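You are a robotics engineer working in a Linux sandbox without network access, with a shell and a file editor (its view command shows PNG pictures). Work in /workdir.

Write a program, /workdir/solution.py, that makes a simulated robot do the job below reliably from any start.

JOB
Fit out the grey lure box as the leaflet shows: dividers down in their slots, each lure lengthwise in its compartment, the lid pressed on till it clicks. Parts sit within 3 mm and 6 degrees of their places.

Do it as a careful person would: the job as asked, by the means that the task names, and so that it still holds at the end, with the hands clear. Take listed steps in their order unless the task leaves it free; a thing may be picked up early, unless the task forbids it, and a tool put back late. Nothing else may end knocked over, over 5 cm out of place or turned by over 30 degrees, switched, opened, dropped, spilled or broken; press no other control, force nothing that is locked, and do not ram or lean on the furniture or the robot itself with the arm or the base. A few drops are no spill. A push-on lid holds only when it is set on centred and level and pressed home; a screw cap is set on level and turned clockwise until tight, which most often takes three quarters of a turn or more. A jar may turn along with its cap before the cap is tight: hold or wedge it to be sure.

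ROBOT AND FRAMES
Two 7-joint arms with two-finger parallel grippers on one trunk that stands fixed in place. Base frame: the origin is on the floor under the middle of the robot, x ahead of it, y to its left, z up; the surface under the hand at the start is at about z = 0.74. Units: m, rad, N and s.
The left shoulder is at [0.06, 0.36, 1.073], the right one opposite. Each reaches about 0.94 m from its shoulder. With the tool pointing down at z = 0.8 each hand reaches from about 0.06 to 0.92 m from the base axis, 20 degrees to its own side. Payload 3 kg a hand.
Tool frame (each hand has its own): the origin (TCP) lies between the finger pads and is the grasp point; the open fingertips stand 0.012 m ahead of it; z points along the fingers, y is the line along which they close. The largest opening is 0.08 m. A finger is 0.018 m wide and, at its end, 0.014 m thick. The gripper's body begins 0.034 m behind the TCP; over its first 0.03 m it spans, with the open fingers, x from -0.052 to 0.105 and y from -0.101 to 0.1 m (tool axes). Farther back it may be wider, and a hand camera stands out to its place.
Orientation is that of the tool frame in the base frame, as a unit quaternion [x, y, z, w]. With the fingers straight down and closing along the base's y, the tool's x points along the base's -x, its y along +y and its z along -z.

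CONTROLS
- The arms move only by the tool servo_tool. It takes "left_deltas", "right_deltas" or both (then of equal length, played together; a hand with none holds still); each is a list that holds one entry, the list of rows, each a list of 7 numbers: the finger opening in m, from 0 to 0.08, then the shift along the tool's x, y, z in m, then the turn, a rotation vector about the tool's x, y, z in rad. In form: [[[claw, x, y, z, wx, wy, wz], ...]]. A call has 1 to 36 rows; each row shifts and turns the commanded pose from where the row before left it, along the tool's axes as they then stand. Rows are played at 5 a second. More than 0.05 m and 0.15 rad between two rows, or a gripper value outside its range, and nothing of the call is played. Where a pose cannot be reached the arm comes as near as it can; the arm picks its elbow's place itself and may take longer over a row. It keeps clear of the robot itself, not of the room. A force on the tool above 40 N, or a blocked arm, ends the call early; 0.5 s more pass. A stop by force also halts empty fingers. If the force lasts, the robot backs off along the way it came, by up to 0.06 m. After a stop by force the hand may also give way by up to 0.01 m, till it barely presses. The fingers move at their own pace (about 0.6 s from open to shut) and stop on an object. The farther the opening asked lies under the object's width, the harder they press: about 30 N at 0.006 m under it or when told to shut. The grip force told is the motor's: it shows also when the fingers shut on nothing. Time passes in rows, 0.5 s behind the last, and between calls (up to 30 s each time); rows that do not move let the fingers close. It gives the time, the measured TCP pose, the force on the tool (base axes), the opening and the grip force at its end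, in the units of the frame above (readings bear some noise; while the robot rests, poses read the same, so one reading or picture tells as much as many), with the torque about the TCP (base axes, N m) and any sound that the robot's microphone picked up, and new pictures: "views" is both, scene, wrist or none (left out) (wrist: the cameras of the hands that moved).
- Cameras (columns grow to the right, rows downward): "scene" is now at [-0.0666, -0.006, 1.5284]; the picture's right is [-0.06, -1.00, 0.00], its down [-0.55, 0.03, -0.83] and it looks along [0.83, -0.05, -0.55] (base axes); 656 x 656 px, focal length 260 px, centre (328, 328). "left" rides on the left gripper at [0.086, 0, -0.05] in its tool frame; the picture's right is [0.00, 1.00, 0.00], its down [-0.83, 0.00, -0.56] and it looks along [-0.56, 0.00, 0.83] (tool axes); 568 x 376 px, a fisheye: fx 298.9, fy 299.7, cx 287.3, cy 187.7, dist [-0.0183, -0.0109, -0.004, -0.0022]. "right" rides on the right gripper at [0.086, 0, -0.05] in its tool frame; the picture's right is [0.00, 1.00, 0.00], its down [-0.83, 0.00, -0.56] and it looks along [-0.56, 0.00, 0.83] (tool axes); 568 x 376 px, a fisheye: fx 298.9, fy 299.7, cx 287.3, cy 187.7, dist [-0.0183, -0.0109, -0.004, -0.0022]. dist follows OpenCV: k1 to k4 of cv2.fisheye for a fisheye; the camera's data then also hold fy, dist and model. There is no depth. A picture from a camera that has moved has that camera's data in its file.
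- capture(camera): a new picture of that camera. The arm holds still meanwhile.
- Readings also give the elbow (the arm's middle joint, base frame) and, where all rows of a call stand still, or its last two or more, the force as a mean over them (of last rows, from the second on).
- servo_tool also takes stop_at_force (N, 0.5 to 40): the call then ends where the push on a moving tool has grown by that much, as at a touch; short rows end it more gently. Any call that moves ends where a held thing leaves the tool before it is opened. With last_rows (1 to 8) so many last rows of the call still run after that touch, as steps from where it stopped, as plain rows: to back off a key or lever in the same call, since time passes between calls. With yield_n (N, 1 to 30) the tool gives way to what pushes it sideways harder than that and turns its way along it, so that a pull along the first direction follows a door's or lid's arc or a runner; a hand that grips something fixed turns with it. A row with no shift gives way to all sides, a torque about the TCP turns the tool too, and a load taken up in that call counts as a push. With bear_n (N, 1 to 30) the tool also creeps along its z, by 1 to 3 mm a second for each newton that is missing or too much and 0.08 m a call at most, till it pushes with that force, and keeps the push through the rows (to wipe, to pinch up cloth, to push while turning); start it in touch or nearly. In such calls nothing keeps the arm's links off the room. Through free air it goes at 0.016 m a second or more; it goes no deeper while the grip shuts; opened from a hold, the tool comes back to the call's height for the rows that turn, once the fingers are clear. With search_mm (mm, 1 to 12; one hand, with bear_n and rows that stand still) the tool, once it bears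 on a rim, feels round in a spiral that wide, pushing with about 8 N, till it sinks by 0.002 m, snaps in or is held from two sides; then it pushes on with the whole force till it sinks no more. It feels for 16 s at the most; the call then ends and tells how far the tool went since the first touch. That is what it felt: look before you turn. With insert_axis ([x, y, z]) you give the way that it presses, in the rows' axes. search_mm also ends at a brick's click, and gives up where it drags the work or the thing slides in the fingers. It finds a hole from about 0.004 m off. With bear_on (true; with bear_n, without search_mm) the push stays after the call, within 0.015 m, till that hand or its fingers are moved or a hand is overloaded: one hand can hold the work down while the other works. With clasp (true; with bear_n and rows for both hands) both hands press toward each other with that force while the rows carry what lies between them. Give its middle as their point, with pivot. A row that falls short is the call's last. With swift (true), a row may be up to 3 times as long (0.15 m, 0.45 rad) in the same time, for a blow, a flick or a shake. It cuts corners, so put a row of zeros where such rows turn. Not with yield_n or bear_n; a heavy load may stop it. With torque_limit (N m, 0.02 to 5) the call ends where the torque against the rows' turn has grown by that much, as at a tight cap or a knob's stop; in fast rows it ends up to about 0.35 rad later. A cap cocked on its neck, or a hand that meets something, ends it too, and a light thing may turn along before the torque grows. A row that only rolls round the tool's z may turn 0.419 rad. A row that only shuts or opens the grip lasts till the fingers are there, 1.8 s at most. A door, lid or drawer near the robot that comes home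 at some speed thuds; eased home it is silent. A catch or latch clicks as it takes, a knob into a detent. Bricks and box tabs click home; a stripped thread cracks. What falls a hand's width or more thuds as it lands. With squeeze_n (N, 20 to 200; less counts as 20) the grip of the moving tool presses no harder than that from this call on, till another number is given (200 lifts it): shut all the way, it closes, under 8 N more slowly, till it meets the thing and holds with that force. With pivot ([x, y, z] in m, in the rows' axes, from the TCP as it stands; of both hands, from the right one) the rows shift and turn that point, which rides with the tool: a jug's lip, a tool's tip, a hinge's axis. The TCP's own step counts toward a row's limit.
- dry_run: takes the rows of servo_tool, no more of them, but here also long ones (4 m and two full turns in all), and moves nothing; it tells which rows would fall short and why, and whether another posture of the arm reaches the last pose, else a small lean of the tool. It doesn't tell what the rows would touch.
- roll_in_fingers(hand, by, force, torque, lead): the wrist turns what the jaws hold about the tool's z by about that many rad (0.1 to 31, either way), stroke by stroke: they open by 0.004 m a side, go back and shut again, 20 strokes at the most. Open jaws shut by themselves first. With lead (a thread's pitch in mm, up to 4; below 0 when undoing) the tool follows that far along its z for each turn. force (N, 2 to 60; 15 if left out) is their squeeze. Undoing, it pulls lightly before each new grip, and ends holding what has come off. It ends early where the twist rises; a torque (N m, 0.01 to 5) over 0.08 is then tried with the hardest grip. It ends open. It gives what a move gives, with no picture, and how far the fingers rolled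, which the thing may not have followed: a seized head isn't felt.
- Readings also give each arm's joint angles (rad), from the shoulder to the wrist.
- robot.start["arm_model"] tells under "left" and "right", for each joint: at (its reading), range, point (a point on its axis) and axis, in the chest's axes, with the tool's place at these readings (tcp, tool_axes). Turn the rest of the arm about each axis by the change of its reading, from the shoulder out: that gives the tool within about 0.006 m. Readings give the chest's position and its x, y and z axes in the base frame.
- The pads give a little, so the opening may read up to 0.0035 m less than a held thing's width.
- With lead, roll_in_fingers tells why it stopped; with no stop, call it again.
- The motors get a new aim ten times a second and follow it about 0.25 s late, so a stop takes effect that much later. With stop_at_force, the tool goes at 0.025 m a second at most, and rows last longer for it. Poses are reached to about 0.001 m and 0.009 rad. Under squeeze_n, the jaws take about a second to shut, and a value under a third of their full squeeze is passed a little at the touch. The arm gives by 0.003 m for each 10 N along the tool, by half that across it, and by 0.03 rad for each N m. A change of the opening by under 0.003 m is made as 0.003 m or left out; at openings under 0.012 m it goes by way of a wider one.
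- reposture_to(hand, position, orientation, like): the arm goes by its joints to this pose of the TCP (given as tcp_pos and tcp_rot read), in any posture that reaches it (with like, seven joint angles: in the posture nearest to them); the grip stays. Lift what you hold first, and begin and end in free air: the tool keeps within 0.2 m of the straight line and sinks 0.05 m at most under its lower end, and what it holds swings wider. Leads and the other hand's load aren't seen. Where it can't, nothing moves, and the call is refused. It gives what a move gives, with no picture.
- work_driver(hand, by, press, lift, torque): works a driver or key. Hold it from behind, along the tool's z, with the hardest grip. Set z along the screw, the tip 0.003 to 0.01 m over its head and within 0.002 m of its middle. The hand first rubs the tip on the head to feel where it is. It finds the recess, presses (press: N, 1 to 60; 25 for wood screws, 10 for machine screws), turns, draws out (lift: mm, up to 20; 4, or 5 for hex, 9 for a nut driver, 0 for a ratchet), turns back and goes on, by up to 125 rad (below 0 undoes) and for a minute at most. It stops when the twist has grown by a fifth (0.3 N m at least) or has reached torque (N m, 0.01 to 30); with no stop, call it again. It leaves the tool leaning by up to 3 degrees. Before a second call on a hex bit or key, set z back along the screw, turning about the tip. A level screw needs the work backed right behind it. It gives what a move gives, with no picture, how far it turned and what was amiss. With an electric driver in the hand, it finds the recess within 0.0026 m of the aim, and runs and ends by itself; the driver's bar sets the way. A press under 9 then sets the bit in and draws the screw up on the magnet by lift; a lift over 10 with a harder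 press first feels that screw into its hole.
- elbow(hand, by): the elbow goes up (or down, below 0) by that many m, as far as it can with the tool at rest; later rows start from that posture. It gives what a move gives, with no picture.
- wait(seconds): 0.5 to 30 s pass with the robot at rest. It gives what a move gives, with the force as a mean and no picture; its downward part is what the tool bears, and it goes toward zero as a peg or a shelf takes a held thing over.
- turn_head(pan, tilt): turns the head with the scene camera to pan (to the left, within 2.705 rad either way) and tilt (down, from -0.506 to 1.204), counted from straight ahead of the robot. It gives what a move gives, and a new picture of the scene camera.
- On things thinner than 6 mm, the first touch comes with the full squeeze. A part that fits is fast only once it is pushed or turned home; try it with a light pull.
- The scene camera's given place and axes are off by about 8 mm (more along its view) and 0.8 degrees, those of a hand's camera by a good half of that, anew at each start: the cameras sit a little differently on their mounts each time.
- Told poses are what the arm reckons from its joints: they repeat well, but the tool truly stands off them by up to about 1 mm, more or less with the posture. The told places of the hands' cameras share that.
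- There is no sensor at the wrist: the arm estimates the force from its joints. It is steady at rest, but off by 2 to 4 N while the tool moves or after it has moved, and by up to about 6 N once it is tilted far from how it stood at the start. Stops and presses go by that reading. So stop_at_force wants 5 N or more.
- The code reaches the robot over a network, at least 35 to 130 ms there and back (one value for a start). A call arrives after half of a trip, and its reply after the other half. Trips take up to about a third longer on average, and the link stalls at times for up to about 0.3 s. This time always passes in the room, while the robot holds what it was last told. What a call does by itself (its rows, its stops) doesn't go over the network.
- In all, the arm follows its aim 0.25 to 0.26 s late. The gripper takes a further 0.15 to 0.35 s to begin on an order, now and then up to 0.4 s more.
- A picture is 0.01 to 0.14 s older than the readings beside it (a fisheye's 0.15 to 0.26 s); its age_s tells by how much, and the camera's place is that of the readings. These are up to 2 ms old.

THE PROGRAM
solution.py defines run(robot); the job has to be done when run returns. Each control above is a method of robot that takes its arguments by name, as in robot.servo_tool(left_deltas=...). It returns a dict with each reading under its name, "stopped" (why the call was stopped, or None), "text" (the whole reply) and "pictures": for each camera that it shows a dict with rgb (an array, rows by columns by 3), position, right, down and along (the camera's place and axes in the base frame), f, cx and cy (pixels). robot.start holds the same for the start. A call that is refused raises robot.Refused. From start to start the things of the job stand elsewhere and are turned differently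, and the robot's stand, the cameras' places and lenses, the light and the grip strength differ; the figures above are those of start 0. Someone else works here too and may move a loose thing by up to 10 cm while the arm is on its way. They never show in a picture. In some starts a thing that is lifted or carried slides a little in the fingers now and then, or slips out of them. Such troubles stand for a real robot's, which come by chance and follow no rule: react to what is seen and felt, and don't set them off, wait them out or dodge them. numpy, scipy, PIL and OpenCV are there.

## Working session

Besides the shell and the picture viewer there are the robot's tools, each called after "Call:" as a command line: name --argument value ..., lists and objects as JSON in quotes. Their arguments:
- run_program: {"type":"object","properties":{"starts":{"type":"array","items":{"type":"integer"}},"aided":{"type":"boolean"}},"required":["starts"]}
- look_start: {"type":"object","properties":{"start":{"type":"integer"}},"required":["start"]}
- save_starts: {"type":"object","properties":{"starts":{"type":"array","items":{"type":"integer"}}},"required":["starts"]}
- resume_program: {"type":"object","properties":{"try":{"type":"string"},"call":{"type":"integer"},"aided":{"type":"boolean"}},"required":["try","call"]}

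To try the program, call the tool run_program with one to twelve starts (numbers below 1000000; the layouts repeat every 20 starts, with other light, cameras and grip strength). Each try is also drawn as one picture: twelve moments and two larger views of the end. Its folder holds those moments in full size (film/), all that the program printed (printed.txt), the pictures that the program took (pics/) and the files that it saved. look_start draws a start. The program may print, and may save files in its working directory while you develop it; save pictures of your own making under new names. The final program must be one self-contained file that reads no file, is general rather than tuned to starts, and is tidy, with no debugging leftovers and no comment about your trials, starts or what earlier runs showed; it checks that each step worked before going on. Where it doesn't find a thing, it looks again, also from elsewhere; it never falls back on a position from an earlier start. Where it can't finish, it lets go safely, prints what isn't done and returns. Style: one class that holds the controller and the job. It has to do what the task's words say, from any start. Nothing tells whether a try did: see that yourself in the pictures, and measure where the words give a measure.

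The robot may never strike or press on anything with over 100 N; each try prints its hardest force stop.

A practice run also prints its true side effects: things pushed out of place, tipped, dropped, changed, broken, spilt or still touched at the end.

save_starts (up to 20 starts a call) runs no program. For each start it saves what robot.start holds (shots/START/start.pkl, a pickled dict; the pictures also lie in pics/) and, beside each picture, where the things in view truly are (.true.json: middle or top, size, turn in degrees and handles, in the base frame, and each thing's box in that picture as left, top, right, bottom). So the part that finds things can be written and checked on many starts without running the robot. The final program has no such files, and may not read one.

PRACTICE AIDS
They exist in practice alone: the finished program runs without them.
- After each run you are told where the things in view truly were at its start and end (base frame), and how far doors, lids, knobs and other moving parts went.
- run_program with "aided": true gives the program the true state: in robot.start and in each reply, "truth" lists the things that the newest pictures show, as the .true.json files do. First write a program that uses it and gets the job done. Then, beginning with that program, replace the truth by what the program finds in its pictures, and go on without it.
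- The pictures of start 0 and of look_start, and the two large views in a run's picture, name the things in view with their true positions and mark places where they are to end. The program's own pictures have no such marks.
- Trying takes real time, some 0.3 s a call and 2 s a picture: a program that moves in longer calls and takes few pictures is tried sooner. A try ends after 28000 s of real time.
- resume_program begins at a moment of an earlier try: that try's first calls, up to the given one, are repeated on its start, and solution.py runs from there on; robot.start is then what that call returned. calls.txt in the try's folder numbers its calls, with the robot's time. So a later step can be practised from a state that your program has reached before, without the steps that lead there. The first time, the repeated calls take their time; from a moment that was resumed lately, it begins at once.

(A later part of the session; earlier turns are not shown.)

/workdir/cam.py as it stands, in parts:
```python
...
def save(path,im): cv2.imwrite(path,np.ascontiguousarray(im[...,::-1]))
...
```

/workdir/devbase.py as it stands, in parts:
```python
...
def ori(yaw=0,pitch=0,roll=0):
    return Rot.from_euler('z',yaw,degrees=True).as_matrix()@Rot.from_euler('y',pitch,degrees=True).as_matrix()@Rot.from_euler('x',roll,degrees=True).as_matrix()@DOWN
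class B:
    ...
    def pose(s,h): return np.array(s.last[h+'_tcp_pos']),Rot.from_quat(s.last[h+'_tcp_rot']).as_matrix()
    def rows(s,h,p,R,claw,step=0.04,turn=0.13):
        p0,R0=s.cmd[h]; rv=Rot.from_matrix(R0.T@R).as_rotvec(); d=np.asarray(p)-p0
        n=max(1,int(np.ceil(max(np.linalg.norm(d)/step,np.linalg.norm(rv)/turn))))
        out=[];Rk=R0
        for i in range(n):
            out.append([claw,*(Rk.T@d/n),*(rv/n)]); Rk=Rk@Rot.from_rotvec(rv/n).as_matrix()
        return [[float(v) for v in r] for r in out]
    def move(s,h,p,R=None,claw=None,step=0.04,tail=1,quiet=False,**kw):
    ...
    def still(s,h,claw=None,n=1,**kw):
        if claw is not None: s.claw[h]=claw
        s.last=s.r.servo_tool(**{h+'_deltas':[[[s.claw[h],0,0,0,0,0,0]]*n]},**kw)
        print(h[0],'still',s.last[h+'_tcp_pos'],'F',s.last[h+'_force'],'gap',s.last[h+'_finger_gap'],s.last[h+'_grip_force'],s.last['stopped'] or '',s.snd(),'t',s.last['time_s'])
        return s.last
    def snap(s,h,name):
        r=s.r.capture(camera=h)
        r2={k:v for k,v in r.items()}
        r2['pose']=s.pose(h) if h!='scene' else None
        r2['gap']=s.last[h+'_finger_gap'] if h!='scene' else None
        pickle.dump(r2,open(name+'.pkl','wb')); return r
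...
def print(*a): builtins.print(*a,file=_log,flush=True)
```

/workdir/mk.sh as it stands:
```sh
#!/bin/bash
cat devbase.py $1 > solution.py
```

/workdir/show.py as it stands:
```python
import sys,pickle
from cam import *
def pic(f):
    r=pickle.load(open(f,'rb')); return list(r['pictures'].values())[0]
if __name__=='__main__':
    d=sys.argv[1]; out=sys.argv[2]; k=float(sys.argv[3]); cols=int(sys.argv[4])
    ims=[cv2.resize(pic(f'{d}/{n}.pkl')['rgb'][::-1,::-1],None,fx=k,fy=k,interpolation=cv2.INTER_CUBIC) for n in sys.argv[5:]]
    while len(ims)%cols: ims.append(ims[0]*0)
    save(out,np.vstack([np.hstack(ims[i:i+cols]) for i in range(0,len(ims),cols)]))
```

```bash
cd /workdir; for s in 1 2 3 7 8 9; do echo == $s; cat runs/011_start$s/log.txt | cut -c1-160; done
```

```text
== 1
DROP green l inhand 1 10 -9 90 gap 0.0202 fell 2 0 -26 90 [0.758, 0.774]
DROP pink l inhand 0 10 -8 90 gap 0.0202 fell 0 0 -26 90 [0.758, 0.777]
DROP red l inhand 0 6 -9 90 gap 0.0234 fell 0 0 -25 90 [0.758, 0.776]
DROP black r inhand 0 6 -9 90 gap 0.0234 fell 0 0 -25 90 [0.758, 0.776]
DROP purple l inhand -1 5 -9 90 gap 0.0182 fell 0 0 -26 90 [0.758, 0.775]
DROP blue l inhand 0 10 -9 90 gap 0.0202 fell -8 -2 -24 90 [0.758, 0.779]
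== 2
DROP green r inhand 0 11 -9 90 gap 0.0205 fell 0 0 -26 90 [0.758, 0.774]
r [0.475 0.043 0.815] err [  0.5 -50.2  -0.4] [-0.2  0.1 -0.1] F [-2.8, 1.3, -0.1] gap 0.0 15.3 stopped in row 6 (right hand): the held thing left the tool;  t 
DROP pink r inhand 1 -95 -34 90 gap 0.0205 fell 0 0 0 90 [0.758, 0.777]
DROP red r inhand 0 6 -10 90 gap 0.0234 fell 0 0 -24 90 [0.758, 0.776]
DROP black r inhand 0 7 -9 90 gap 0.0234 fell 0 0 -25 90 [0.758, 0.776]
DROP purple r inhand 0 5 -7 90 gap 0.0182 fell 1 1 -9 90 [0.777, 0.794]
DROP blue l inhand 0 11 -8 90 gap 0.0205 fell 1 -1 -27 90 [0.758, 0.774]
== 3
DROP green r inhand 0 11 -9 90 gap 0.0203 fell 0 0 -26 90 [0.758, 0.774]
DROP pink r inhand 0 10 -9 90 gap 0.0203 fell 0 -1 -26 90 [0.758, 0.777]
DROP red r inhand 0 6 -9 90 gap 0.0232 fell -1 0 -25 90 [0.758, 0.776]
DROP black r inhand 0 6 -12 87 gap 0.0232 fell 2 11 -22 90 [0.758, 0.776]
DROP purple r inhand 0 5 -8 90 gap 0.0183 fell 0 0 -27 90 [0.758, 0.775]
l [0.705 0.05  0.815] err [ 0.5  0.  -0.4] [ 0.2  0.  -0.2] F [0.7, -0.2, -0.6] gap 0.0 17.3 stopped in row 4 (left hand): the held thing left the tool;   t 121
MISSED blue
DROP blue l inhand 0 11 -9 90 gap 0.0203 fell -1 0 -26 90 [0.758, 0.774]
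== 7
DROP green l inhand -1 11 -9 90 gap 0.0202 fell 0 0 -26 90 [0.758, 0.774]
DROP pink l inhand 0 11 -7 90 gap 0.0202 fell 0 -1 -27 90 [0.758, 0.777]
DROP red r inhand 1 7 -9 90 gap 0.0234 fell 0 0 -25 90 [0.758, 0.776]
DROP black r inhand 0 6 -10 90 gap 0.0234 fell 0 0 -25 90 [0.758, 0.776]
DROP purple l inhand -1 5 -8 90 gap 0.0184 fell 0 0 -27 90 [0.758, 0.775]
DROP blue l inhand 0 11 -9 90 gap 0.0202 fell 0 0 -26 90 [0.758, 0.774]
== 8
MISSED green
DROP green l inhand -1 11 -9 90 gap 0.0204 fell 0 0 -26 90 [0.758, 0.774]
DROP pink l inhand 0 10 -9 90 gap 0.0204 fell 0 0 -25 90 [0.758, 0.777]
DROP red r inhand 0 7 -8 90 gap 0.0235 fell -1 0 -25 90 [0.758, 0.776]
DROP black r inhand 0 6 -9 90 gap 0.0235 fell 0 0 -25 90 [0.758, 0.776]
DROP purple l inhand 0 5 -8 90 gap 0.0184 fell 0 0 -27 90 [0.758, 0.775]
DROP blue l inhand 0 11 -9 90 gap 0.0204 fell 0 0 -26 90 [0.758, 0.774]
== 9
DROP green r inhand 0 10 -9 90 gap 0.02 fell 0 0 -26 90 [0.758, 0.774]
DROP pink r inhand 0 10 -9 90 gap 0.02 fell 0 0 -25 90 [0.758, 0.777]
DROP red r inhand 0 6 -8 90 gap 0.023 fell 0 0 -26 90 [0.758, 0.776]
DROP black r inhand 0 6 -9 90 gap 0.023 fell 0 0 -25 90 [0.758, 0.776]
DROP purple r inhand 0 5 -9 90 gap 0.018 fell 0 0 -26 90 [0.758, 0.775]
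DROP blue l inhand -1 11 -9 90 gap 0.02 fell 0 0 -26 90 [0.758, 0.774]
```

```bash
cd /workdir; python3 - <<'EOF'
from show import *
ims=[]
for s,n in [(1,'blue_over'),(1,'blue_done'),(7,'blue_over'),(7,'blue_done'),(3,'black_over'),(3,'black_done'),(9,'black_over'),(9,'black_done')]:
    im=pic(f'runs/011_start{s}/{n}.pkl')['rgb'][::-1,::-1][0:300,134:434]
    ims.append(cv2.resize(im,None,fx=1.5,fy=1.5,interpolation=cv2.INTER_CUBIC))
save('v/a.png',np.vstack([np.hstack(ims[:4]),np.hstack(ims[4:])]))
EOF
tail -22 runs/011_start1/calls.txt | cut -c1-220
```

```text
87 135.9 s servo_tool
88 136.9 s servo_tool
89 137.1 s capture
90 139.1 s servo_tool
91 140.3 s servo_tool
92 140.5 s capture
93 142.3 s servo_tool
94 142.4 s capture
95 146.2 s servo_tool
96 147.3 s servo_tool
97 148.3 s servo_tool
98 150.3 s servo_tool
99 151.8 s servo_tool
100 153.4 s servo_tool
101 154.5 s servo_tool
102 155.6 s servo_tool
103 156.6 s servo_tool
104 157.6 s servo_tool
105 157.8 s capture
106 160.0 s servo_tool
107 161.3 s servo_tool
108 161.5 s capture
```

View /workdir/v/a.png

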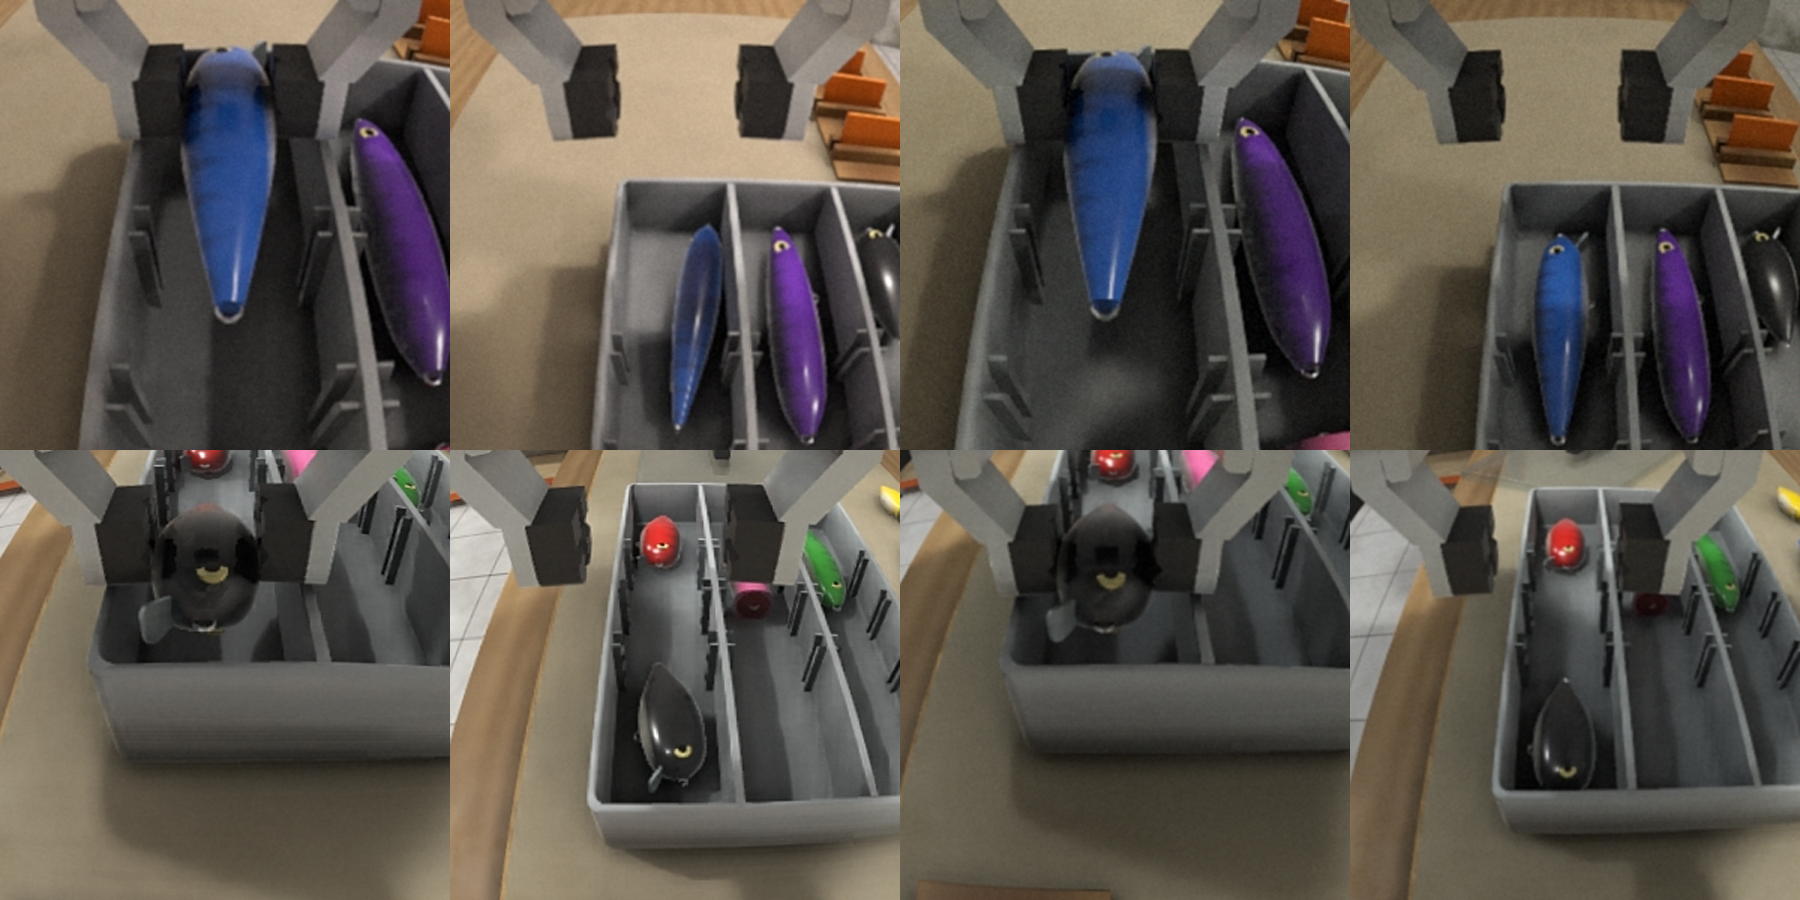

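```bash
cd /workdir; cat > e10.py <<'EOF'
def run(robot):
    b=B(robot); h='left'; R=ori(-90); b.cmd[h]=(b.cmd[h][0],R); b.claw[h]=0.0
    def where(n,name=None):
        tr=(b.snap(h,name) if name else robot.capture(camera=h))['truth']
        L=[t for t in tr if n in t['name']]
        return L[0] if L else None
    t0=where('blue'); print(t0['centre'], b.pose(h)[0], b.last[h+'_force'],b.last[h+'_grip_force'])
    b.still(h,0.06,n=4); print(b.last['text'])
    p=b.cmd[h][0]; b.move(h,p+[0,0,0.05],R); t1=where('blue','done'); print(t1['centre'],t1['foot_top_z'])
EOF
./mk.sh e10.py
```

```text
(no output)
```

Call:
resume_program --try "011_start1" --call 104 --aided true

```text
start 1: the program ran to its end; ended at 161 s after 4 calls; force stops 0; side effects: none; picture: runs/012_start1/film.png
truly, at the start (base frame, m): orange divider middle [0.558, -0.015, 0.771], turned -90.0 degrees; orange divider middle [0.558, -0.057, 0.771], turned -90.0 degrees; orange divider middle [0.558, -0.099, 0.771], turned -90.0 degrees; orange divider middle [0.558, -0.141, 0.771], turned -90.0 degrees; green minnow lure middle [0.68, -0.045, 0.762], turned -75.0 degrees; blue minnow lure middle [0.755, 0.21, 0.762], turned -75.0 degrees; pink popper lure middle [0.625, -0.045, 0.763], turned -88.0 degrees; purple pencil lure middle [0.755, 0.08, 0.762], turned -74.0 degrees; red crankbait lure middle [0.625, -0.155, 0.763], turned -80.0 degrees; yellow crankbait lure middle [0.775, 0.32, 0.763], turned -80.0 degrees; black crankbait lure middle [0.735, -0.045, 0.763], turned -80.0 degrees; clear lid middle [0.605, 0.495, 0.767], turned 104.0 degrees; grey lure box middle [0.625, 0.15, 0.771], turned -90.0 degrees; lure packing board middle [0.67, 0.15,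 0.753], turned -90.0 degrees
truly, at the end (base frame, m): orange divider middle [0.558, -0.015, 0.771], turned -90.0 degrees; orange divider middle [0.558, -0.057, 0.771], turned -90.0 degrees; orange divider middle [0.558, -0.099, 0.771], turned -90.0 degrees; orange divider middle [0.558, -0.141, 0.771], turned -90.0 degrees; green minnow lure middle [0.672, 0.203, 0.766], turned -90.0 degrees; blue minnow lure middle [0.662, 0.095, 0.768], turned -9.0 degrees; pink popper lure middle [0.625, 0.203, 0.767], turned -91.0 degrees; purple pencil lure middle [0.624, 0.097, 0.766], turned -94.0 degrees; red crankbait lure middle [0.58, 0.22, 0.767], turned -93.0 degrees; yellow crankbait lure middle [0.775, 0.32, 0.763], turned -77.0 degrees; black crankbait lure middle [0.581, 0.079, 0.767], turned -93.0 degrees; clear lid middle [0.605, 0.495, 0.767], turned 104.0 degrees; grey lure box middle [0.625, 0.15, 0.771], turned -90.0 degrees; lure packing board middle [0.67, 0.15, 0.753], turned -90.0 degrees; lure box leaflet middle [0.946, 0.172, 0.873], turned -93.0 degrees
```

```bash
cd /workdir; cat > e11.py <<'EOF'
def run(robot):
    b=B(robot); T={t['name'].split()[0]:t for t in robot.start['truth']}
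    c=np.array(T['grey']['centre']); c[2]=0
    b.move('left',[0.40,0.55,1.02],ori(),quiet=True)
    h='right'; R=ori(90)
    def where(n):
        L=[t for t in robot.capture(camera=h)['truth'] if n in t['name']]
        return L[0] if L else None
    def mv(p,R,**k): return b.move(h,p,R,quiet=True,**k)
    spot=c+[-0.05,0,0]; 
    for n,o in (('blue',0.010),('purple',0.005),('black',0.006)):
        P=np.array(T[n]['centre']); home=P.copy()
        if n=='black': home=P+[0.0,-0.07,0]
        else: home=P+[-0.005,0,0]
        for pitch,roll,H in [(0,0,.029),(0,0,.028),(0,0,.027),(0,0,.030),(.5,0,.029),(-.5,0,.029),(1,0,.029),(-1,0,.029),(2,0,.029),(-2,0,.029),(4,0,.029),(-4,0,.029),(8,0,.029),(-8,0,.029),(0,.5,.029),(0,-.5,.029),(0,1,.029),(0,-1,.029),(0,2,.029),(0,-2,.029),(0,4,.029),(0,-4,.029)]:
            for a in range(3):
                p=P+[0,-o,0]; p[2]=home[2]
                mv([*p[:2],0.82],R,claw=0.04)
                mv(p+[0,0,0.006],R,step=0.02,stop_at_force=10)
                mv(p+[0,0,0.006],R,claw=0,tail=4); g=b.last[h+'_finger_gap']
                if g>0.012: break
                mv([*p[:2],0.88],R,claw=0.04); P=np.array(where(n)['centre'])
            mv(p+[0,0,0.02],R)
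            mv(home+[0,-o,0.006+H],ori(90,pitch,roll),tail=2); t0=where(n)
            mv(b.cmd[h][0],b.cmd[h][1],claw=0.04,tail=5); t1=where(n)
            if t0 is None or t1 is None: print(n,'lost'); break
            P=np.array(t1['centre'])
            print('DROP',n,pitch,roll,H,'g',g,*np.round((P-t0['centre'])*1000).astype(int),t0['tilt'],t1['foot_top_z'][1])
        mv(b.cmd[h][0]+[0,0,0.06],R)
EOF
./mk.sh e11.py
```

```text
(no output)
```

Call:
run_program --starts '[9]' --aided true

```text
start 9: the program ran to its end; ended at 715 s after 537 calls; force stops 1, the hardest at 42 N; side effects: none; picture: runs/013_start9/film.png
truly, at the start (base frame, m): orange divider middle [0.408, -0.165, 0.771], turned -90.0 degrees; orange divider middle [0.408, -0.207, 0.771], turned -90.0 degrees; orange divider middle [0.408, -0.249, 0.771], turned -90.0 degrees; orange divider middle [0.408, -0.291, 0.771], turned -90.0 degrees; green minnow lure middle [0.53, -0.195, 0.762], turned -75.0 degrees; blue minnow lure middle [0.605, 0.06, 0.762], turned -75.0 degrees; pink popper lure middle [0.475, -0.195, 0.763], turned -88.0 degrees; purple pencil lure middle [0.605, -0.07, 0.762], turned -74.0 degrees; red crankbait lure middle [0.475, -0.305, 0.763], turned -80.0 degrees; yellow crankbait lure middle [0.625, 0.17, 0.763], turned -80.0 degrees; black crankbait lure middle [0.585, -0.195, 0.763], turned -80.0 degrees; clear lid middle [0.455, 0.266, 0.767], turned 58.0 degrees; grey lure box middle [0.475, 0.0, 0.771], turned -90.0 degrees; lure packing board middle [0.52, 0.0, 0.753], turned -90.0 degrees; lure box leaflet middle [0.809, 0.055, 0.873], turned -97.0 degrees
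truly, at the end (base frame, m): orange divider middle [0.408, -0.165, 0.771], turned -90.0 degrees; orange divider middle [0.408, -0.207, 0.771], turned -90.0 degrees; orange divider middle [0.408, -0.249, 0.771], turned -90.0 degrees; orange divider middle [0.408, -0.291, 0.771], turned -90.0 degrees; green minnow lure middle [0.53, -0.195, 0.762], turned -73.0 degrees; blue minnow lure middle [0.632, 0.06, 0.762], turned -73.0 degrees; pink popper lure middle [0.475, -0.195, 0.763], turned -88.0 degrees; purple pencil lure middle [0.631, -0.069, 0.762], turned -72.0 degrees; red crankbait lure middle [0.475, -0.305, 0.763], turned -79.0 degrees; yellow crankbait lure middle [0.625, 0.17, 0.763], turned -79.0 degrees; black crankbait lure middle [0.585, -0.265, 0.763], turned 168.0 degrees; clear lid middle [0.455, 0.266, 0.767], turned 58.0 degrees; lure packing board middle [0.52, 0.0, 0.753], turned -90.0 degrees; grey lure box middle [0.461, 0.0, 0.771], turned -90.0 degrees; lure box leaflet middle [0.809, 0.055, 0.873], turned -97.0 degrees
```

```bash
cd /workdir; cat runs/013_start9/log.txt | cut -c1-100
```

```text
r [0.561 0.006 0.768] err [ 0.4 -0.4 32. ] [-0.2  0.  -0.1] F [1.4, 0.8, 1.3] gap 0.04 0.0 stopped i
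r [0.561 0.006 0.768] err [ 2.6 -0.3 31.3] [ 0.   0.  -0.1] F [3.0, 2.1, 0.9] gap 0.0209 1.9 stopped
DROP blue 0 0 0.029 g 0.0209 0 0 0 90 0.77
r [0.562 0.006 0.768] err [-0.2 -0.1 32.3] [ 0.   0.2 -0.2] F [0.1, -0.1, 2.9] gap 0.04 0.0 stopped 
DROP blue 0 0 0.028 g 0.02 0 0 -25 90 0.77
DROP blue 0 0 0.027 g 0.02 0 0 -27 90 0.77
DROP blue 0 0 0.03 g 0.0201 1 0 -30 90 0.77
DROP blue 0.5 0 0.029 g 0.02 0 0 -29 89 0.77
DROP blue -0.5 0 0.029 g 0.02 0 0 -29 90 0.77
DROP blue 1 0 0.029 g 0.02 0 0 -29 89 0.77
DROP blue -1 0 0.029 g 0.02 0 0 -29 91 0.77
DROP blue 2 0 0.029 g 0.02 -1 0 -29 88 0.77
DROP blue -2 0 0.029 g 0.02 1 2 -30 92 0.77
DROP blue 4 0 0.029 g 0.0201 0 -1 -29 86 0.77
DROP blue -4 0 0.029 g 0.02 1 1 -30 94 0.77
DROP blue 8 0 0.029 g 0.0201 0 -1 -27 82 0.77
DROP blue -8 0 0.029 g 0.02 0 3 -30 98 0.77
DROP blue 0 0.5 0.029 g 0.0201 0 0 -29 90 0.77
DROP blue 0 -0.5 0.029 g 0.02 0 0 -29 90 0.77
DROP blue 0 1 0.029 g 0.02 -15 0 -27 90 0.775
DROP blue 0 -1 0.029 g 0.0152 0 0 -30 90 0.775
DROP blue 0 2 0.029 g 0.0152 -18 -1 -32 90 0.77
DROP blue 0 -2 0.029 g 0.0202 0 0 -29 90 0.77
DROP blue 0 4 0.029 g 0.02 0 0 -30 90 0.77
DROP blue 0 -4 0.029 g 0.02 32 0 -29 90 0.77
DROP purple 0 0 0.029 g 0.018 0 -1 -29 90 0.771
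DROP purple 0 0 0.028 g 0.018 0 0 -28 90 0.771
DROP purple 0 0 0.027 g 0.018 0 1 -27 90 0.771
DROP purple 0 0 0.03 g 0.018 0 0 -30 90 0.771
DROP purple 0.5 0 0.029 g 0.018 0 0 -30 89 0.771
DROP purple -0.5 0 0.029 g 0.018 0 0 -29 90 0.771
DROP purple 1 0 0.029 g 0.018 0 0 -29 89 0.771
DROP purple -1 0 0.029 g 0.018 0 0 -30 91 0.771
DROP purple 2 0 0.029 g 0.018 0 0 -30 88 0.771
DROP purple -2 0 0.029 g 0.018 1 1 -29 92 0.771
DROP purple 4 0 0.029 g 0.018 0 -1 -30 86 0.771
DROP purple -4 0 0.029 g 0.0181 -1 1 -30 94 0.771
DROP purple 8 0 0.029 g 0.018 0 -2 -29 82 0.771
DROP purple -8 0 0.029 g 0.018 0 2 -31 98 0.771
DROP purple 0 0.5 0.029 g 0.018 0 0 -29 90 0.771
DROP purple 0 -0.5 0.029 g 0.018 29 0 -30 90 0.771
DROP purple 0 1 0.029 g 0.018 0 0 -30 90 0.771
DROP purple 0 -1 0.029 g 0.018 0 0 -29 90 0.771
DROP purple 0 2 0.029 g 0.018 0 0 -29 90 0.771
DROP purple 0 -2 0.029 g 0.018 0 0 -29 90 0.771
DROP purple 0 4 0.029 g 0.018 -1 0 -30 90 0.771
DROP purple 0 -4 0.029 g 0.018 31 1 -30 90 0.771
DROP black 0 0 0.029 g 0.023 0 0 -30 90 0.772
DROP black 0 0 0.028 g 0.0231 0 0 -28 90 0.772
DROP black 0 0 0.027 g 0.0231 0 0 -28 90 0.772
DROP black 0 0 0.03 g 0.0231 0 0 -31 90 0.772
DROP black 0.5 0 0.029 g 0.0231 0 0 -30 89 0.772
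DROP black -0.5 0 0.029 g 0.023 0 0 -30 90 0.772
DROP black 1 0 0.029 g 0.023 0 0 -30 89 0.772
DROP black -1 0 0.029 g 0.0231 -1 0 -29 91 0.772
DROP black 2 0 0.029 g 0.023 1 -1 -29 88 0.772
DROP black -2 0 0.029 g 0.023 1 0 -29 91 0.772
DROP black 4 0 0.029 g 0.0231 4 -1 -29 86 0.772
DROP black -4 0 0.029 g 0.0231 1 2 -30 94 0.772
DROP black 8 0 0.029 g 0.0232 -1 -3 -29 82 0.772
DROP black -8 0 0.029 g 0.0231 1 6 -30 98 0.772
DROP black 0 0.5 0.029 g 0.0231 0 0 -29 90 0.772
DROP black 0 -0.5 0.029 g 0.023 0 0 -29 90 0.772
DROP black 0 1 0.029 g 0.023 0 0 -30 90 0.772
DROP black 0 -1 0.029 g 0.023 0 0 -29 90 0.772
DROP black 0 2 0.029 g 0.023 0 0 -30 90 0.772
DROP black 0 -2 0.029 g 0.0231 1 0 -30 90 0.772
DROP black 0 4 0.029 g 0.0231 -36 1 -29 90 0.772
DROP black 0 -4 0.029 g 0.0231 0 0 -30 90 0.772
```

```bash
cd /workdir; cat > e12.py <<'EOF'
def run(robot):
    b=B(robot); h='left'; R=ori(0); b.claw[h]=0.0
    c=np.array([0.625,0.15,0])
    k=[0]
    def look(n):
        mv(b.cmd[h][0]*[1,1,0]+[0,0,0.85],R)
        k[0]+=1; tr=b.snap(h,f's{k[0]}')['truth']; t=[t for t in tr if n in t['name']][0]; bx=[t for t in tr if 'grey' in t['name']][0]
        print('##',k[0],n,np.round((np.array(t['centre'])-c)*1000),t['foot_top_z'],'box',np.round((np.array(bx['centre'])-c)*1000),bx['yaw'])
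        return np.array(t['centre']),t['foot_top_z'][1]
    def mv(p,R,**k): return b.move(h,p,R,**k)
    def press(xy,top,claw=0.0):
        mv([*xy,0.81],R,claw=claw,quiet=True); mv([*xy,top+0.015],R,quiet=True); mv([*xy,top+0.006],R,step=0.002,stop_at_force=5); b.still(h,n=2)
    def path(pts):
        p0=b.cmd[h][0].copy(); rows=[]
        for d in pts:
            p=p0+d; rows+=b.rows(h,p,R,b.claw[h],0.003); b.cmd[h]=(p,R)
        b.last=robot.servo_tool(**{h+'_deltas':[rows+[[b.claw[h],0,0,0,0,0,0]]]}); print('path',b.last[h+'_tcp_pos'],b.last[h+'_force'],b.last['stopped'])
    mv(b.cmd[h][0]+[0,0,0.02],R)
    P,top=look('blue')
    press(P[:2]+[0.001,-0.010],top); path([[0.012,0,-0.001]]); P,top=look('blue')
    goal=c+[0.0445,-0.053,0]
    for i in range(2):
        e=(goal-P)[:2]; press(P[:2]+[0,-0.010],top)
        path([[e[0]*0.25,0.005,0],[e[0]*0.65,-0.005,0],[e[0],e[1],0]]); P,top=look('blue')
    for n,o in (('pink',0.01),('red',0.006),('purple',0.005)):
        P,top=look(n)
        for e,claw in (([0,0.005],0),([0.005,-0.005],0),([-0.005,0],0.016)):
            press(P[:2]+[0,-o],top,claw); print('want',e)
            path([[e[0]*0.25,0.005,0],[e[0]*0.65,-0.005,0],[e[0],e[1],0]] if e[0] else [[0,e[1],0]]); P,top=look(n)
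EOF
./mk.sh e12.py
```

```text
(no output)
```

Call:
resume_program --try "011_start1" --call 107 --aided true

```text
start 1: the program ran to its end; ended at 269 s after 93 calls; force stops 0; side effects: none; picture: runs/014_start1/film.png
truly, at the start (base frame, m): orange divider middle [0.558, -0.015, 0.771], turned -90.0 degrees; orange divider middle [0.558, -0.057, 0.771], turned -90.0 degrees; orange divider middle [0.558, -0.099, 0.771], turned -90.0 degrees; orange divider middle [0.558, -0.141, 0.771], turned -90.0 degrees; green minnow lure middle [0.68, -0.045, 0.762], turned -75.0 degrees; blue minnow lure middle [0.755, 0.21, 0.762], turned -75.0 degrees; pink popper lure middle [0.625, -0.045, 0.763], turned -88.0 degrees; purple pencil lure middle [0.755, 0.08, 0.762], turned -74.0 degrees; red crankbait lure middle [0.625, -0.155, 0.763], turned -80.0 degrees; yellow crankbait lure middle [0.775, 0.32, 0.763], turned -80.0 degrees; black crankbait lure middle [0.735, -0.045, 0.763], turned -80.0 degrees; clear lid middle [0.605, 0.495, 0.767], turned 104.0 degrees; grey lure box middle [0.625, 0.15, 0.771], turned -90.0 degrees; lure packing board middle [0.67, 0.15, 0.753], turned -90.0 degrees
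truly, at the end (base frame, m): orange divider middle [0.558, -0.015, 0.771], turned -90.0 degrees; orange divider middle [0.558, -0.057, 0.771], turned -90.0 degrees; orange divider middle [0.558, -0.099, 0.771], turned -90.0 degrees; orange divider middle [0.558, -0.141, 0.771], turned -90.0 degrees; green minnow lure middle [0.672, 0.203, 0.766], turned -89.0 degrees; blue minnow lure middle [0.67, 0.102, 0.768], turned -9.0 degrees; pink popper lure middle [0.621, 0.21, 0.767], turned -90.0 degrees; purple pencil lure middle [0.622, 0.103, 0.766], turned -92.0 degrees; red crankbait lure middle [0.578, 0.224, 0.767], turned -91.0 degrees; yellow crankbait lure middle [0.775, 0.32, 0.763], turned -77.0 degrees; black crankbait lure middle [0.581, 0.079, 0.767], turned -92.0 degrees; clear lid middle [0.605, 0.495, 0.767], turned 104.0 degrees; grey lure box middle [0.625, 0.15, 0.771], turned -90.0 degrees; lure packing board middle [0.67, 0.15, 0.753], turned -90.0 degrees; lure box leaflet middle [0.946, 0.172, 0.873], turned -93.0 degrees
```

```bash
cd /workdir; grep -v '^l \[.*0.85 *\]' runs/014_start1/log.txt | cut -c1-130
```

```text
l [0.6685 0.0881 0.8801] err [-0.4 -0.5 -0.1] [-0.3 -0.2  0.1] F [0.9, -1.3, -1.9] gap 0.0 18.5   t 164.8
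## 1 blue [ 37. -55. 768.] [0.758, 0.779] box [  0.   0. 771.] -90.0
l [0.663 0.085 0.785] err [ 0.6 -0.2  6.2] [-0.3 -0.1  0. ] F [-0.2, 0.8, 0.0] gap 0.0 17.7 stopped in row 3 (left hand): the forc
l still [0.6636, 0.0848, 0.7912] F [-0.3, 0.6, 0.0] gap 0.0 18.3   t 170.6
path [0.6755, 0.0845, 0.7911] [-1.1, -0.2, 1.4] None
## 2 blue [ 47. -55. 768.] [0.758, 0.779] box [  0.   0. 771.] -90.0
l [0.672 0.085 0.785] err [0.4 0.  6.2] [-0.3 -0.2  0. ] F [-0.2, 0.0, 0.1] gap 0.0 17.8 stopped in row 5 (left hand): the force o
l still [0.6724, 0.085, 0.7912] F [-0.2, 0.1, 0.3] gap 0.0 18.6   t 178.7
path [0.6691, 0.0867, 0.7914] [-0.8, 0.7, -2.6] None
## 3 blue [ 45. -48. 768.] [0.758, 0.779] box [  0.   0. 771.] -90.0
l [0.67  0.092 0.785] err [-0.5  0.1  6.2] [-0.3 -0.2  0. ] F [1.8, 2.6, -0.5] gap 0.0 17.9 stopped in row 4 (left hand): the forc
l still [0.6695, 0.0921, 0.7912] F [1.8, 2.7, -0.5] gap 0.0 18.4   t 187.5
path [0.6688, 0.0869, 0.7913] [-0.8, 0.4, -1.6] None
## 4 blue [ 45. -48. 768.] [0.758, 0.779] box [  0.   0. 771.] -90.0
## 5 pink [  0.  53. 767.] [0.758, 0.777] box [  0.   0. 771.] -90.0
l [0.625 0.193 0.783] err [ 0.  -0.3  6.2] [-0.3 -0.1 -0.1] F [2.1, 0.7, -1.3] gap 0.0 18.0 stopped in row 3 (left hand): the forc
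l still [0.6251, 0.1927, 0.7892] F [2.1, 0.7, -1.2] gap 0.0 17.8   t 197.3
want [0, 0.005]
path [0.6254, 0.1982, 0.7891] [-0.4, 0.1, -0.6] None
## 6 pink [  0.  55. 767.] [0.758, 0.777] box [  0.   0. 771.] -90.0
l [0.625 0.195 0.783] err [0.3 0.  6.2] [-0.3 -0.1 -0.1] F [2.0, -0.5, 0.6] gap 0.0 18.3 stopped in row 4 (left hand): the force o
l still [0.6254, 0.195, 0.7892] F [2.0, -0.4, 0.7] gap 0.0 17.6   t 204.6
want [0.005, -0.005]
path [0.63, 0.1898, 0.7893] [0.0, -0.2, -2.5] None
## 7 pink [  0.  56. 767.] [0.758, 0.777] box [  0.   0. 771.] -90.0
l [0.625 0.196 0.783] err [ 0.1 -0.1  6.2] [-0.3 -0.1 -0.1] F [0.3, 1.0, 0.5] gap 0.016 0.0 stopped in row 3 (left hand): the forc
l still [0.6251, 0.1959, 0.7892] F [0.4, 0.9, 0.6] gap 0.016 0.0   t 212.9
want [-0.005, 0]
path [0.6197, 0.196, 0.7893] [0.6, -2.0, -1.3] None
## 8 pink [ -4.  60. 767.] [0.758, 0.777] box [  0.   0. 771.] -90.0
## 9 red [-45.  70. 767.] [0.758, 0.776] box [  0.   0. 771.] -90.0
l [0.58  0.214 0.782] err [-0.4  0.3  6.3] [-0.3 -0.1 -0.1] F [1.0, -0.5, 0.5] gap 0.0 19.4 stopped in row 3 (left hand): the forc
l still [0.5797, 0.2143, 0.7883] F [0.9, -0.5, 0.5] gap 0.0 19.5   t 223.0
want [0, 0.005]
path [0.5794, 0.2193, 0.7883] [0.2, -0.5, -2.2] None
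## 10 red [-45.  72. 767.] [0.758, 0.776] box [  0.   0. 771.] -90.0
l [0.58  0.216 0.782] err [0.  0.4 6.1] [-0.3 -0.1 -0.1] F [1.0, 1.1, -0.9] gap 0.0 20.0 stopped in row 3 (left hand): the force o
l still [0.58, 0.2164, 0.7881] F [1.0, 1.1, -1.0] gap 0.0 19.5   t 230.2
want [0.005, -0.005]
path [0.5848, 0.2113, 0.7885] [-1.4, -0.7, -3.3] None
## 11 red [-45.  74. 767.] [0.758, 0.776] box [  0.   0. 771.] -90.0
l [0.58  0.218 0.782] err [0.  0.1 6.2] [-0.3 -0.1 -0.1] F [0.9, 0.2, -2.0] gap 0.016 0.0 stopped in row 4 (left hand): the force 
l still [0.5801, 0.2182, 0.7882] F [0.8, 0.2, -2.1] gap 0.016 0.0   t 238.6
want [-0.005, 0]
path [0.5751, 0.2173, 0.7882] [1.2, 0.5, -1.6] None
## 12 red [-47.  74. 767.] [0.758, 0.776] box [  0.   0. 771.] -90.0
## 13 purple [ -1. -53. 766.] [0.758, 0.775] box [  0.   0. 771.] -90.0
l [0.624 0.092 0.781] err [ 0.4 -0.4  6.1] [-0.3 -0.1 -0.1] F [0.1, -0.4, -0.6] gap 0.0 19.7 stopped in row 4 (left hand): the for
l still [0.6244, 0.0917, 0.7871] F [-0.1, -0.3, -0.6] gap 0.0 19.4   t 248.9
want [0, 0.005]
path [0.6235, 0.0964, 0.7874] [1.8, -0.7, -1.8] None
## 14 purple [ -1. -48. 766.] [0.758, 0.775] box [  0.   0. 771.] -90.0
l [0.624 0.097 0.781] err [0.1 0.1 6. ] [-0.3 -0.1 -0.1] F [0.0, -0.8, -1.1] gap 0.0 19.7 stopped in row 4 (left hand): the force 
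l still [0.6241, 0.0971, 0.787] F [0.1, -0.8, -1.2] gap 0.0 19.6   t 256.3
want [0.005, -0.005]
path [0.6286, 0.0927, 0.7875] [0.5, 0.4, -0.5] None
## 15 purple [ -1. -48. 766.] [0.758, 0.775] box [  0.   0. 771.] -90.0
l [0.624 0.097 0.781] err [-0.6 -0.1  6. ] [-0.3 -0.1 -0.1] F [0.2, -0.4, 0.6] gap 0.016 0.0 stopped in row 3 (left hand): the for
l still [0.6235, 0.0969, 0.787] F [0.1, -0.4, 0.7] gap 0.016 0.0   t 264.6
want [-0.005, 0]
path [0.6185, 0.0968, 0.7873] [-1.1, -0.9, -0.7] None
## 16 purple [ -3. -47. 766.] [0.758, 0.775] box [  0.   0. 771.] -90.0
```

```bash
cd /workdir; python3 - <<'EOF'
s=open('e12.py').read()
s=s[:s.index("    P,top=look('blue')\n")]
s=s.replace("b.still(h,n=2)","mv(b.cmd[h][0]-[0,0,0.0012],R)")
s+='''    P,top=look('blue')
    xy=P[:2]+[0.013,-0.010]
    mv([*xy,0.81],R,quiet=True); mv([*xy,0.795],R,quiet=True); mv([*xy,0.7855],R,step=0.002,stop_at_force=12)
    P,top=look('blue')
    goal=c+[0.0445,-0.053,0]
    for i in range(2):
        e=(goal-P)[:2]; press(P[:2]+[0,-0.010]-e/2*[1,0],top)
        path([[e[0],e[1],0]]); P,top=look('blue')
    for n,o in (('pink',0.01),('red',0.006),('purple',0.005)):
        P,top=look(n)
        for e,claw in (([0,0.005],0),([0.005,-0.005],0),([-0.005,0],0),([0.005,0],0.012),([-0.005,0],0.012)):
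            press(P[:2]+[0,-o],top,claw); print('want',e,claw)
            path([[e[0],e[1],0]]); P,top=look(n)
'''
open('e13.py','w').write(s)
EOF
./mk.sh e13.py
```

```text
(no output)
```

Call:
resume_program --try "011_start1" --call 107 --aided true

```text
start 1: the program ran to its end; ended at 303 s after 133 calls; force stops 0; side effects: none; picture: runs/015_start1/film.png
truly, at the start (base frame, m): orange divider middle [0.558, -0.015, 0.771], turned -90.0 degrees; orange divider middle [0.558, -0.057, 0.771], turned -90.0 degrees; orange divider middle [0.558, -0.099, 0.771], turned -90.0 degrees; orange divider middle [0.558, -0.141, 0.771], turned -90.0 degrees; green minnow lure middle [0.68, -0.045, 0.762], turned -75.0 degrees; blue minnow lure middle [0.755, 0.21, 0.762], turned -75.0 degrees; pink popper lure middle [0.625, -0.045, 0.763], turned -88.0 degrees; purple pencil lure middle [0.755, 0.08, 0.762], turned -74.0 degrees; red crankbait lure middle [0.625, -0.155, 0.763], turned -80.0 degrees; yellow crankbait lure middle [0.775, 0.32, 0.763], turned -80.0 degrees; black crankbait lure middle [0.735, -0.045, 0.763], turned -80.0 degrees; clear lid middle [0.605, 0.495, 0.767], turned 104.0 degrees; grey lure box middle [0.625, 0.15, 0.771], turned -90.0 degrees; lure packing board middle [0.67, 0.15, 0.753], turned -90.0 degrees
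truly, at the end (base frame, m): orange divider middle [0.558, -0.015, 0.771], turned -90.0 degrees; orange divider middle [0.558, -0.057, 0.771], turned -90.0 degrees; orange divider middle [0.558, -0.099, 0.771], turned -90.0 degrees; orange divider middle [0.558, -0.141, 0.771], turned -90.0 degrees; green minnow lure middle [0.672, 0.203, 0.766], turned -94.0 degrees; blue minnow lure middle [0.668, 0.096, 0.768], turned -6.0 degrees; pink popper lure middle [0.624, 0.202, 0.767], turned -91.0 degrees; purple pencil lure middle [0.623, 0.099, 0.766], turned -97.0 degrees; red crankbait lure middle [0.58, 0.219, 0.767], turned -94.0 degrees; yellow crankbait lure middle [0.775, 0.32, 0.763], turned -77.0 degrees; black crankbait lure middle [0.58, 0.079, 0.767], turned -95.0 degrees; clear lid middle [0.605, 0.495, 0.767], turned 104.0 degrees; grey lure box middle [0.625, 0.15, 0.771], turned -90.0 degrees; lure packing board middle [0.67, 0.15, 0.753], turned -90.0 degrees; lure box leaflet middle [0.946, 0.172, 0.873], turned -93.0 degrees
```

```bash
cd /workdir; grep -v '^l \[.*0.85 *\]' runs/015_start1/log.txt | grep -v stopped | cut -c1-100; grep -A3 '## 1 ' runs/015_start1/log.txt | cut -c1-200
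```

```text
l [0.6685 0.0881 0.8801] err [-0.4 -0.5 -0.1] [-0.3 -0.2  0.1] F [0.9, -1.3, -1.9] gap 0.0 18.5   t 
## 1 blue [ 37. -55. 768.] [0.758, 0.779] box [  0.   0. 771.] -90.0
l [0.675  0.085  0.7855] err [ 0.2  0.3 -1.1] [-0.3 -0.1  0. ] F [2.5, 0.3, 1.1] gap 0.0 17.7   t 17
## 2 blue [ 38. -54. 768.] [0.758, 0.779] box [  0.   0. 771.] -90.0
l [0.6607 0.0858 0.7899] err [-0.7 -0.3  1.3] [-0.3 -0.2  0. ] F [1.9, -0.4, 2.9] gap 0.0 18.8   t 1
path [0.666, 0.0865, 0.7911] [-1.8, -1.8, 1.9] None
## 3 blue [ 44. -53. 768.] [0.758, 0.779] box [  0.   0. 771.] -90.0
l [0.6691 0.087  0.7901] err [-0.5 -0.2  1.2] [-0.3 -0.2  0. ] F [1.4, -0.3, 1.1] gap 0.0 18.4   t 1
path [0.6686, 0.0868, 0.7912] [1.5, -0.3, 1.4] None
## 4 blue [ 43. -54. 768.] [0.758, 0.779] box [  0.   0. 771.] -90.0
## 5 pink [  0.  53. 767.] [0.758, 0.777] box [  0.   0. 771.] -90.0
l [0.6254 0.193  0.788 ] err [-0.7 -0.2  1.1] [-0.3 -0.2  0. ] F [2.1, -0.5, 1.4] gap 0.0 18.4   t 1
want [0, 0.005] 0
path [0.6245, 0.1973, 0.7892] [0.6, -1.2, 0.6] None
## 6 pink [ -1.  57. 767.] [0.758, 0.777] box [  0.   0. 771.] -90.0
l [0.6231 0.1972 0.7879] err [0.2 0.1 1.2] [-0.3 -0.2  0. ] F [0.1, 0.2, -0.2] gap 0.0 18.3   t 200.
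want [0.005, -0.005] 0
path [0.6278, 0.1923, 0.7893] [-0.2, 0.5, 0.2] None
## 7 pink [  4.  52. 767.] [0.758, 0.777] box [  0.   0. 771.] -90.0
l [0.6297 0.1914 0.788 ] err [0.1 0.  1.2] [-0.3 -0.2  0. ] F [0.5, -0.1, 0.1] gap 0.0 18.9   t 207.
want [-0.005, 0] 0
path [0.625, 0.1917, 0.7893] [1.8, 0.7, 1.7] None
## 8 pink [ -1.  52. 767.] [0.758, 0.777] box [  0.   0. 771.] -90.0
l [0.6239 0.1924 0.7881] err [0.  0.  1.1] [-0.3 -0.2  0. ] F [1.0, -0.5, 2.1] gap 0.0122 0.1   t 21
want [0.005, 0] 0.012
path [0.6285, 0.1918, 0.7892] [-0.7, 0.7, 2.7] None
## 9 pink [  4.  52. 767.] [0.758, 0.777] box [  0.   0. 771.] -90.0
l [0.6292 0.1919 0.7879] err [0.1 0.  1.1] [-0.2 -0.2  0. ] F [0.9, 0.1, 1.7] gap 0.0122 0.1   t 222
want [-0.005, 0] 0.012
path [0.6236, 0.1919, 0.7892] [1.6, 0.8, 1.2] None
## 10 pink [ -1.  52. 767.] [0.758, 0.777] box [  0.   0. 771.] -90.0
## 11 red [-45.  70. 767.] [0.758, 0.776] box [  0.   0. 771.] -90.0
l [0.5793 0.2144 0.7871] err [0.1 0.  1.2] [-0.5 -0.2  0. ] F [-1.3, 1.9, 0.5] gap 0.0 19.8   t 231.
want [0, 0.005] 0
path [0.5795, 0.2187, 0.7881] [0.0, -0.7, 3.7] None
## 12 red [-45.  75. 767.] [0.758, 0.776] box [  0.   0. 771.] -90.0
l [0.5802 0.219  0.7872] err [0.1 0.  1.2] [-0.5 -0.2  0. ] F [-0.1, -1.6, 0.8] gap 0.0 19.8   t 239
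want [0.005, -0.005] 0
path [0.585, 0.2138, 0.788] [-0.8, 1.3, 2.3] None
## 13 red [-40.  70. 767.] [0.758, 0.776] box [  0.   0. 771.] -90.0
l [0.5852 0.2135 0.7869] err [0.  0.  1.2] [-0.5 -0.2  0. ] F [-1.0, 0.1, 1.6] gap 0.0 20.1   t 246.
want [-0.005, 0] 0
path [0.5801, 0.2134, 0.7881] [0.9, 1.7, 1.8] None
## 14 red [-45.  70. 767.] [0.758, 0.776] box [  0.   0. 771.] -90.0
l [0.58   0.2149 0.787 ] err [ 0.4 -0.8  1. ] [-0.3 -0.1  0. ] F [1.0, -0.1, 1.0] gap 0.0122 0.2   t
want [0.005, 0] 0.012
path [0.5851, 0.2139, 0.7881] [-0.2, 1.8, 2.2] None
## 15 red [-40.  69. 767.] [0.758, 0.776] box [  0.   0. 771.] -90.0
l [0.5848 0.2121 0.787 ] err [0.1 0.  1.2] [-0.3 -0.1  0. ] F [-0.2, -0.7, 1.6] gap 0.0122 0.0   t 2
want [-0.005, 0] 0.012
path [0.58, 0.2124, 0.7883] [0.7, -1.0, 2.5] None
## 16 red [-45.  69. 767.] [0.758, 0.776] box [  0.   0. 771.] -90.0
## 17 purple [ -1. -53. 766.] [0.758, 0.775] box [  0.   0. 771.] -90.0
l [0.624  0.0921 0.786 ] err [0.  0.  1.2] [-0.5 -0.1  0. ] F [1.5, 0.6, 0.8] gap 0.0 20.0   t 270.2
want [0, 0.005] 0
path [0.6238, 0.0972, 0.7873] [-1.1, -1.6, -0.2] None
## 18 purple [ -1. -48. 766.] [0.758, 0.775] box [  0.   0. 771.] -90.0
l [0.624  0.0969 0.786 ] err [ 0.1 -0.1  1.2] [-0.5 -0.1  0. ] F [2.0, -0.2, 1.5] gap 0.0 19.5   t 2
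want [0.005, -0.005] 0
path [0.6289, 0.0924, 0.7872] [-2.3, 1.2, 3.5] None
## 19 purple [  4. -53. 766.] [0.758, 0.775] box [  0.   0. 771.] -90.0
l [0.6292 0.0919 0.7862] err [0.2 0.  1.2] [-0.5 -0.1  0. ] F [-0.7, 0.4, 1.3] gap 0.0 19.4   t 285.
want [-0.005, 0] 0
path [0.6241, 0.0923, 0.7872] [3.0, 0.9, 3.6] None
## 20 purple [ -1. -52. 766.] [0.758, 0.775] box [  0.   0. 771.] -90.0
l [0.6245 0.0932 0.786 ] err [-0.9  0.2  1.2] [-0.5 -0.1  0. ] F [-0.2, 0.5, 0.3] gap 0.0122 0.0   t
want [0.005, 0] 0.012
path [0.6287, 0.0929, 0.7871] [-1.0, 1.0, 0.9] None
## 21 purple [  4. -52. 766.] [0.758, 0.775] box [  0.   0. 771.] -90.0
l [0.6284 0.093  0.7859] err [0.1 0.  1.2] [-0.5 -0.1  0. ] F [-0.3, -0.7, 2.4] gap 0.0122 0.0   t 3
want [-0.005, 0] 0.012
path [0.6233, 0.0934, 0.7872] [1.4, -0.2, 0.3] None
## 22 purple [ -2. -51. 766.] [0.758, 0.775] box [  0.   0. 771.] -90.0
## 1 blue [ 37. -55. 768.] [0.758, 0.779] box [  0.   0. 771.] -90.0
l [0.675  0.085  0.7855] err [ 0.2  0.3 -1.1] [-0.3 -0.1  0. ] F [2.5, 0.3, 1.1] gap 0.0 17.7   t 170.1
l [0.675 0.085 0.85 ] err [ 0.5  0.1 -1.1] [-0.3 -0.2  0. ] F [1.1, -0.4, -0.1] gap 0.0 18.3   t 171.3
## 2 blue [ 38. -54. 768.] [0.758, 0.779] box [  0.   0. 771.] -90.0
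```

```bash
cd /workdir; python3 - <<'EOF'
s=open('e13.py').read()
s=s[:s.index("    P,top=look('blue')\n")]
s+='''    P,top=look('blue')
    for off in (0.016,0.014,0.012,0.011,0.010,0.009,0.008):
        xy=P[:2]+[off,-0.010]
        mv([*xy,0.81],R,quiet=True); mv([*xy,0.795],R,quiet=True); print('OFF',off); mv([*xy,0.775],R,step=0.001,stop_at_force=5)
        b.snap(h,f'o{int(off*1000)}')
        P,top=look('blue')
        if top<0.776: break
'''
open('e14.py','w').write(s)
EOF
./mk.sh e14.py
```

```text
(no output)
```

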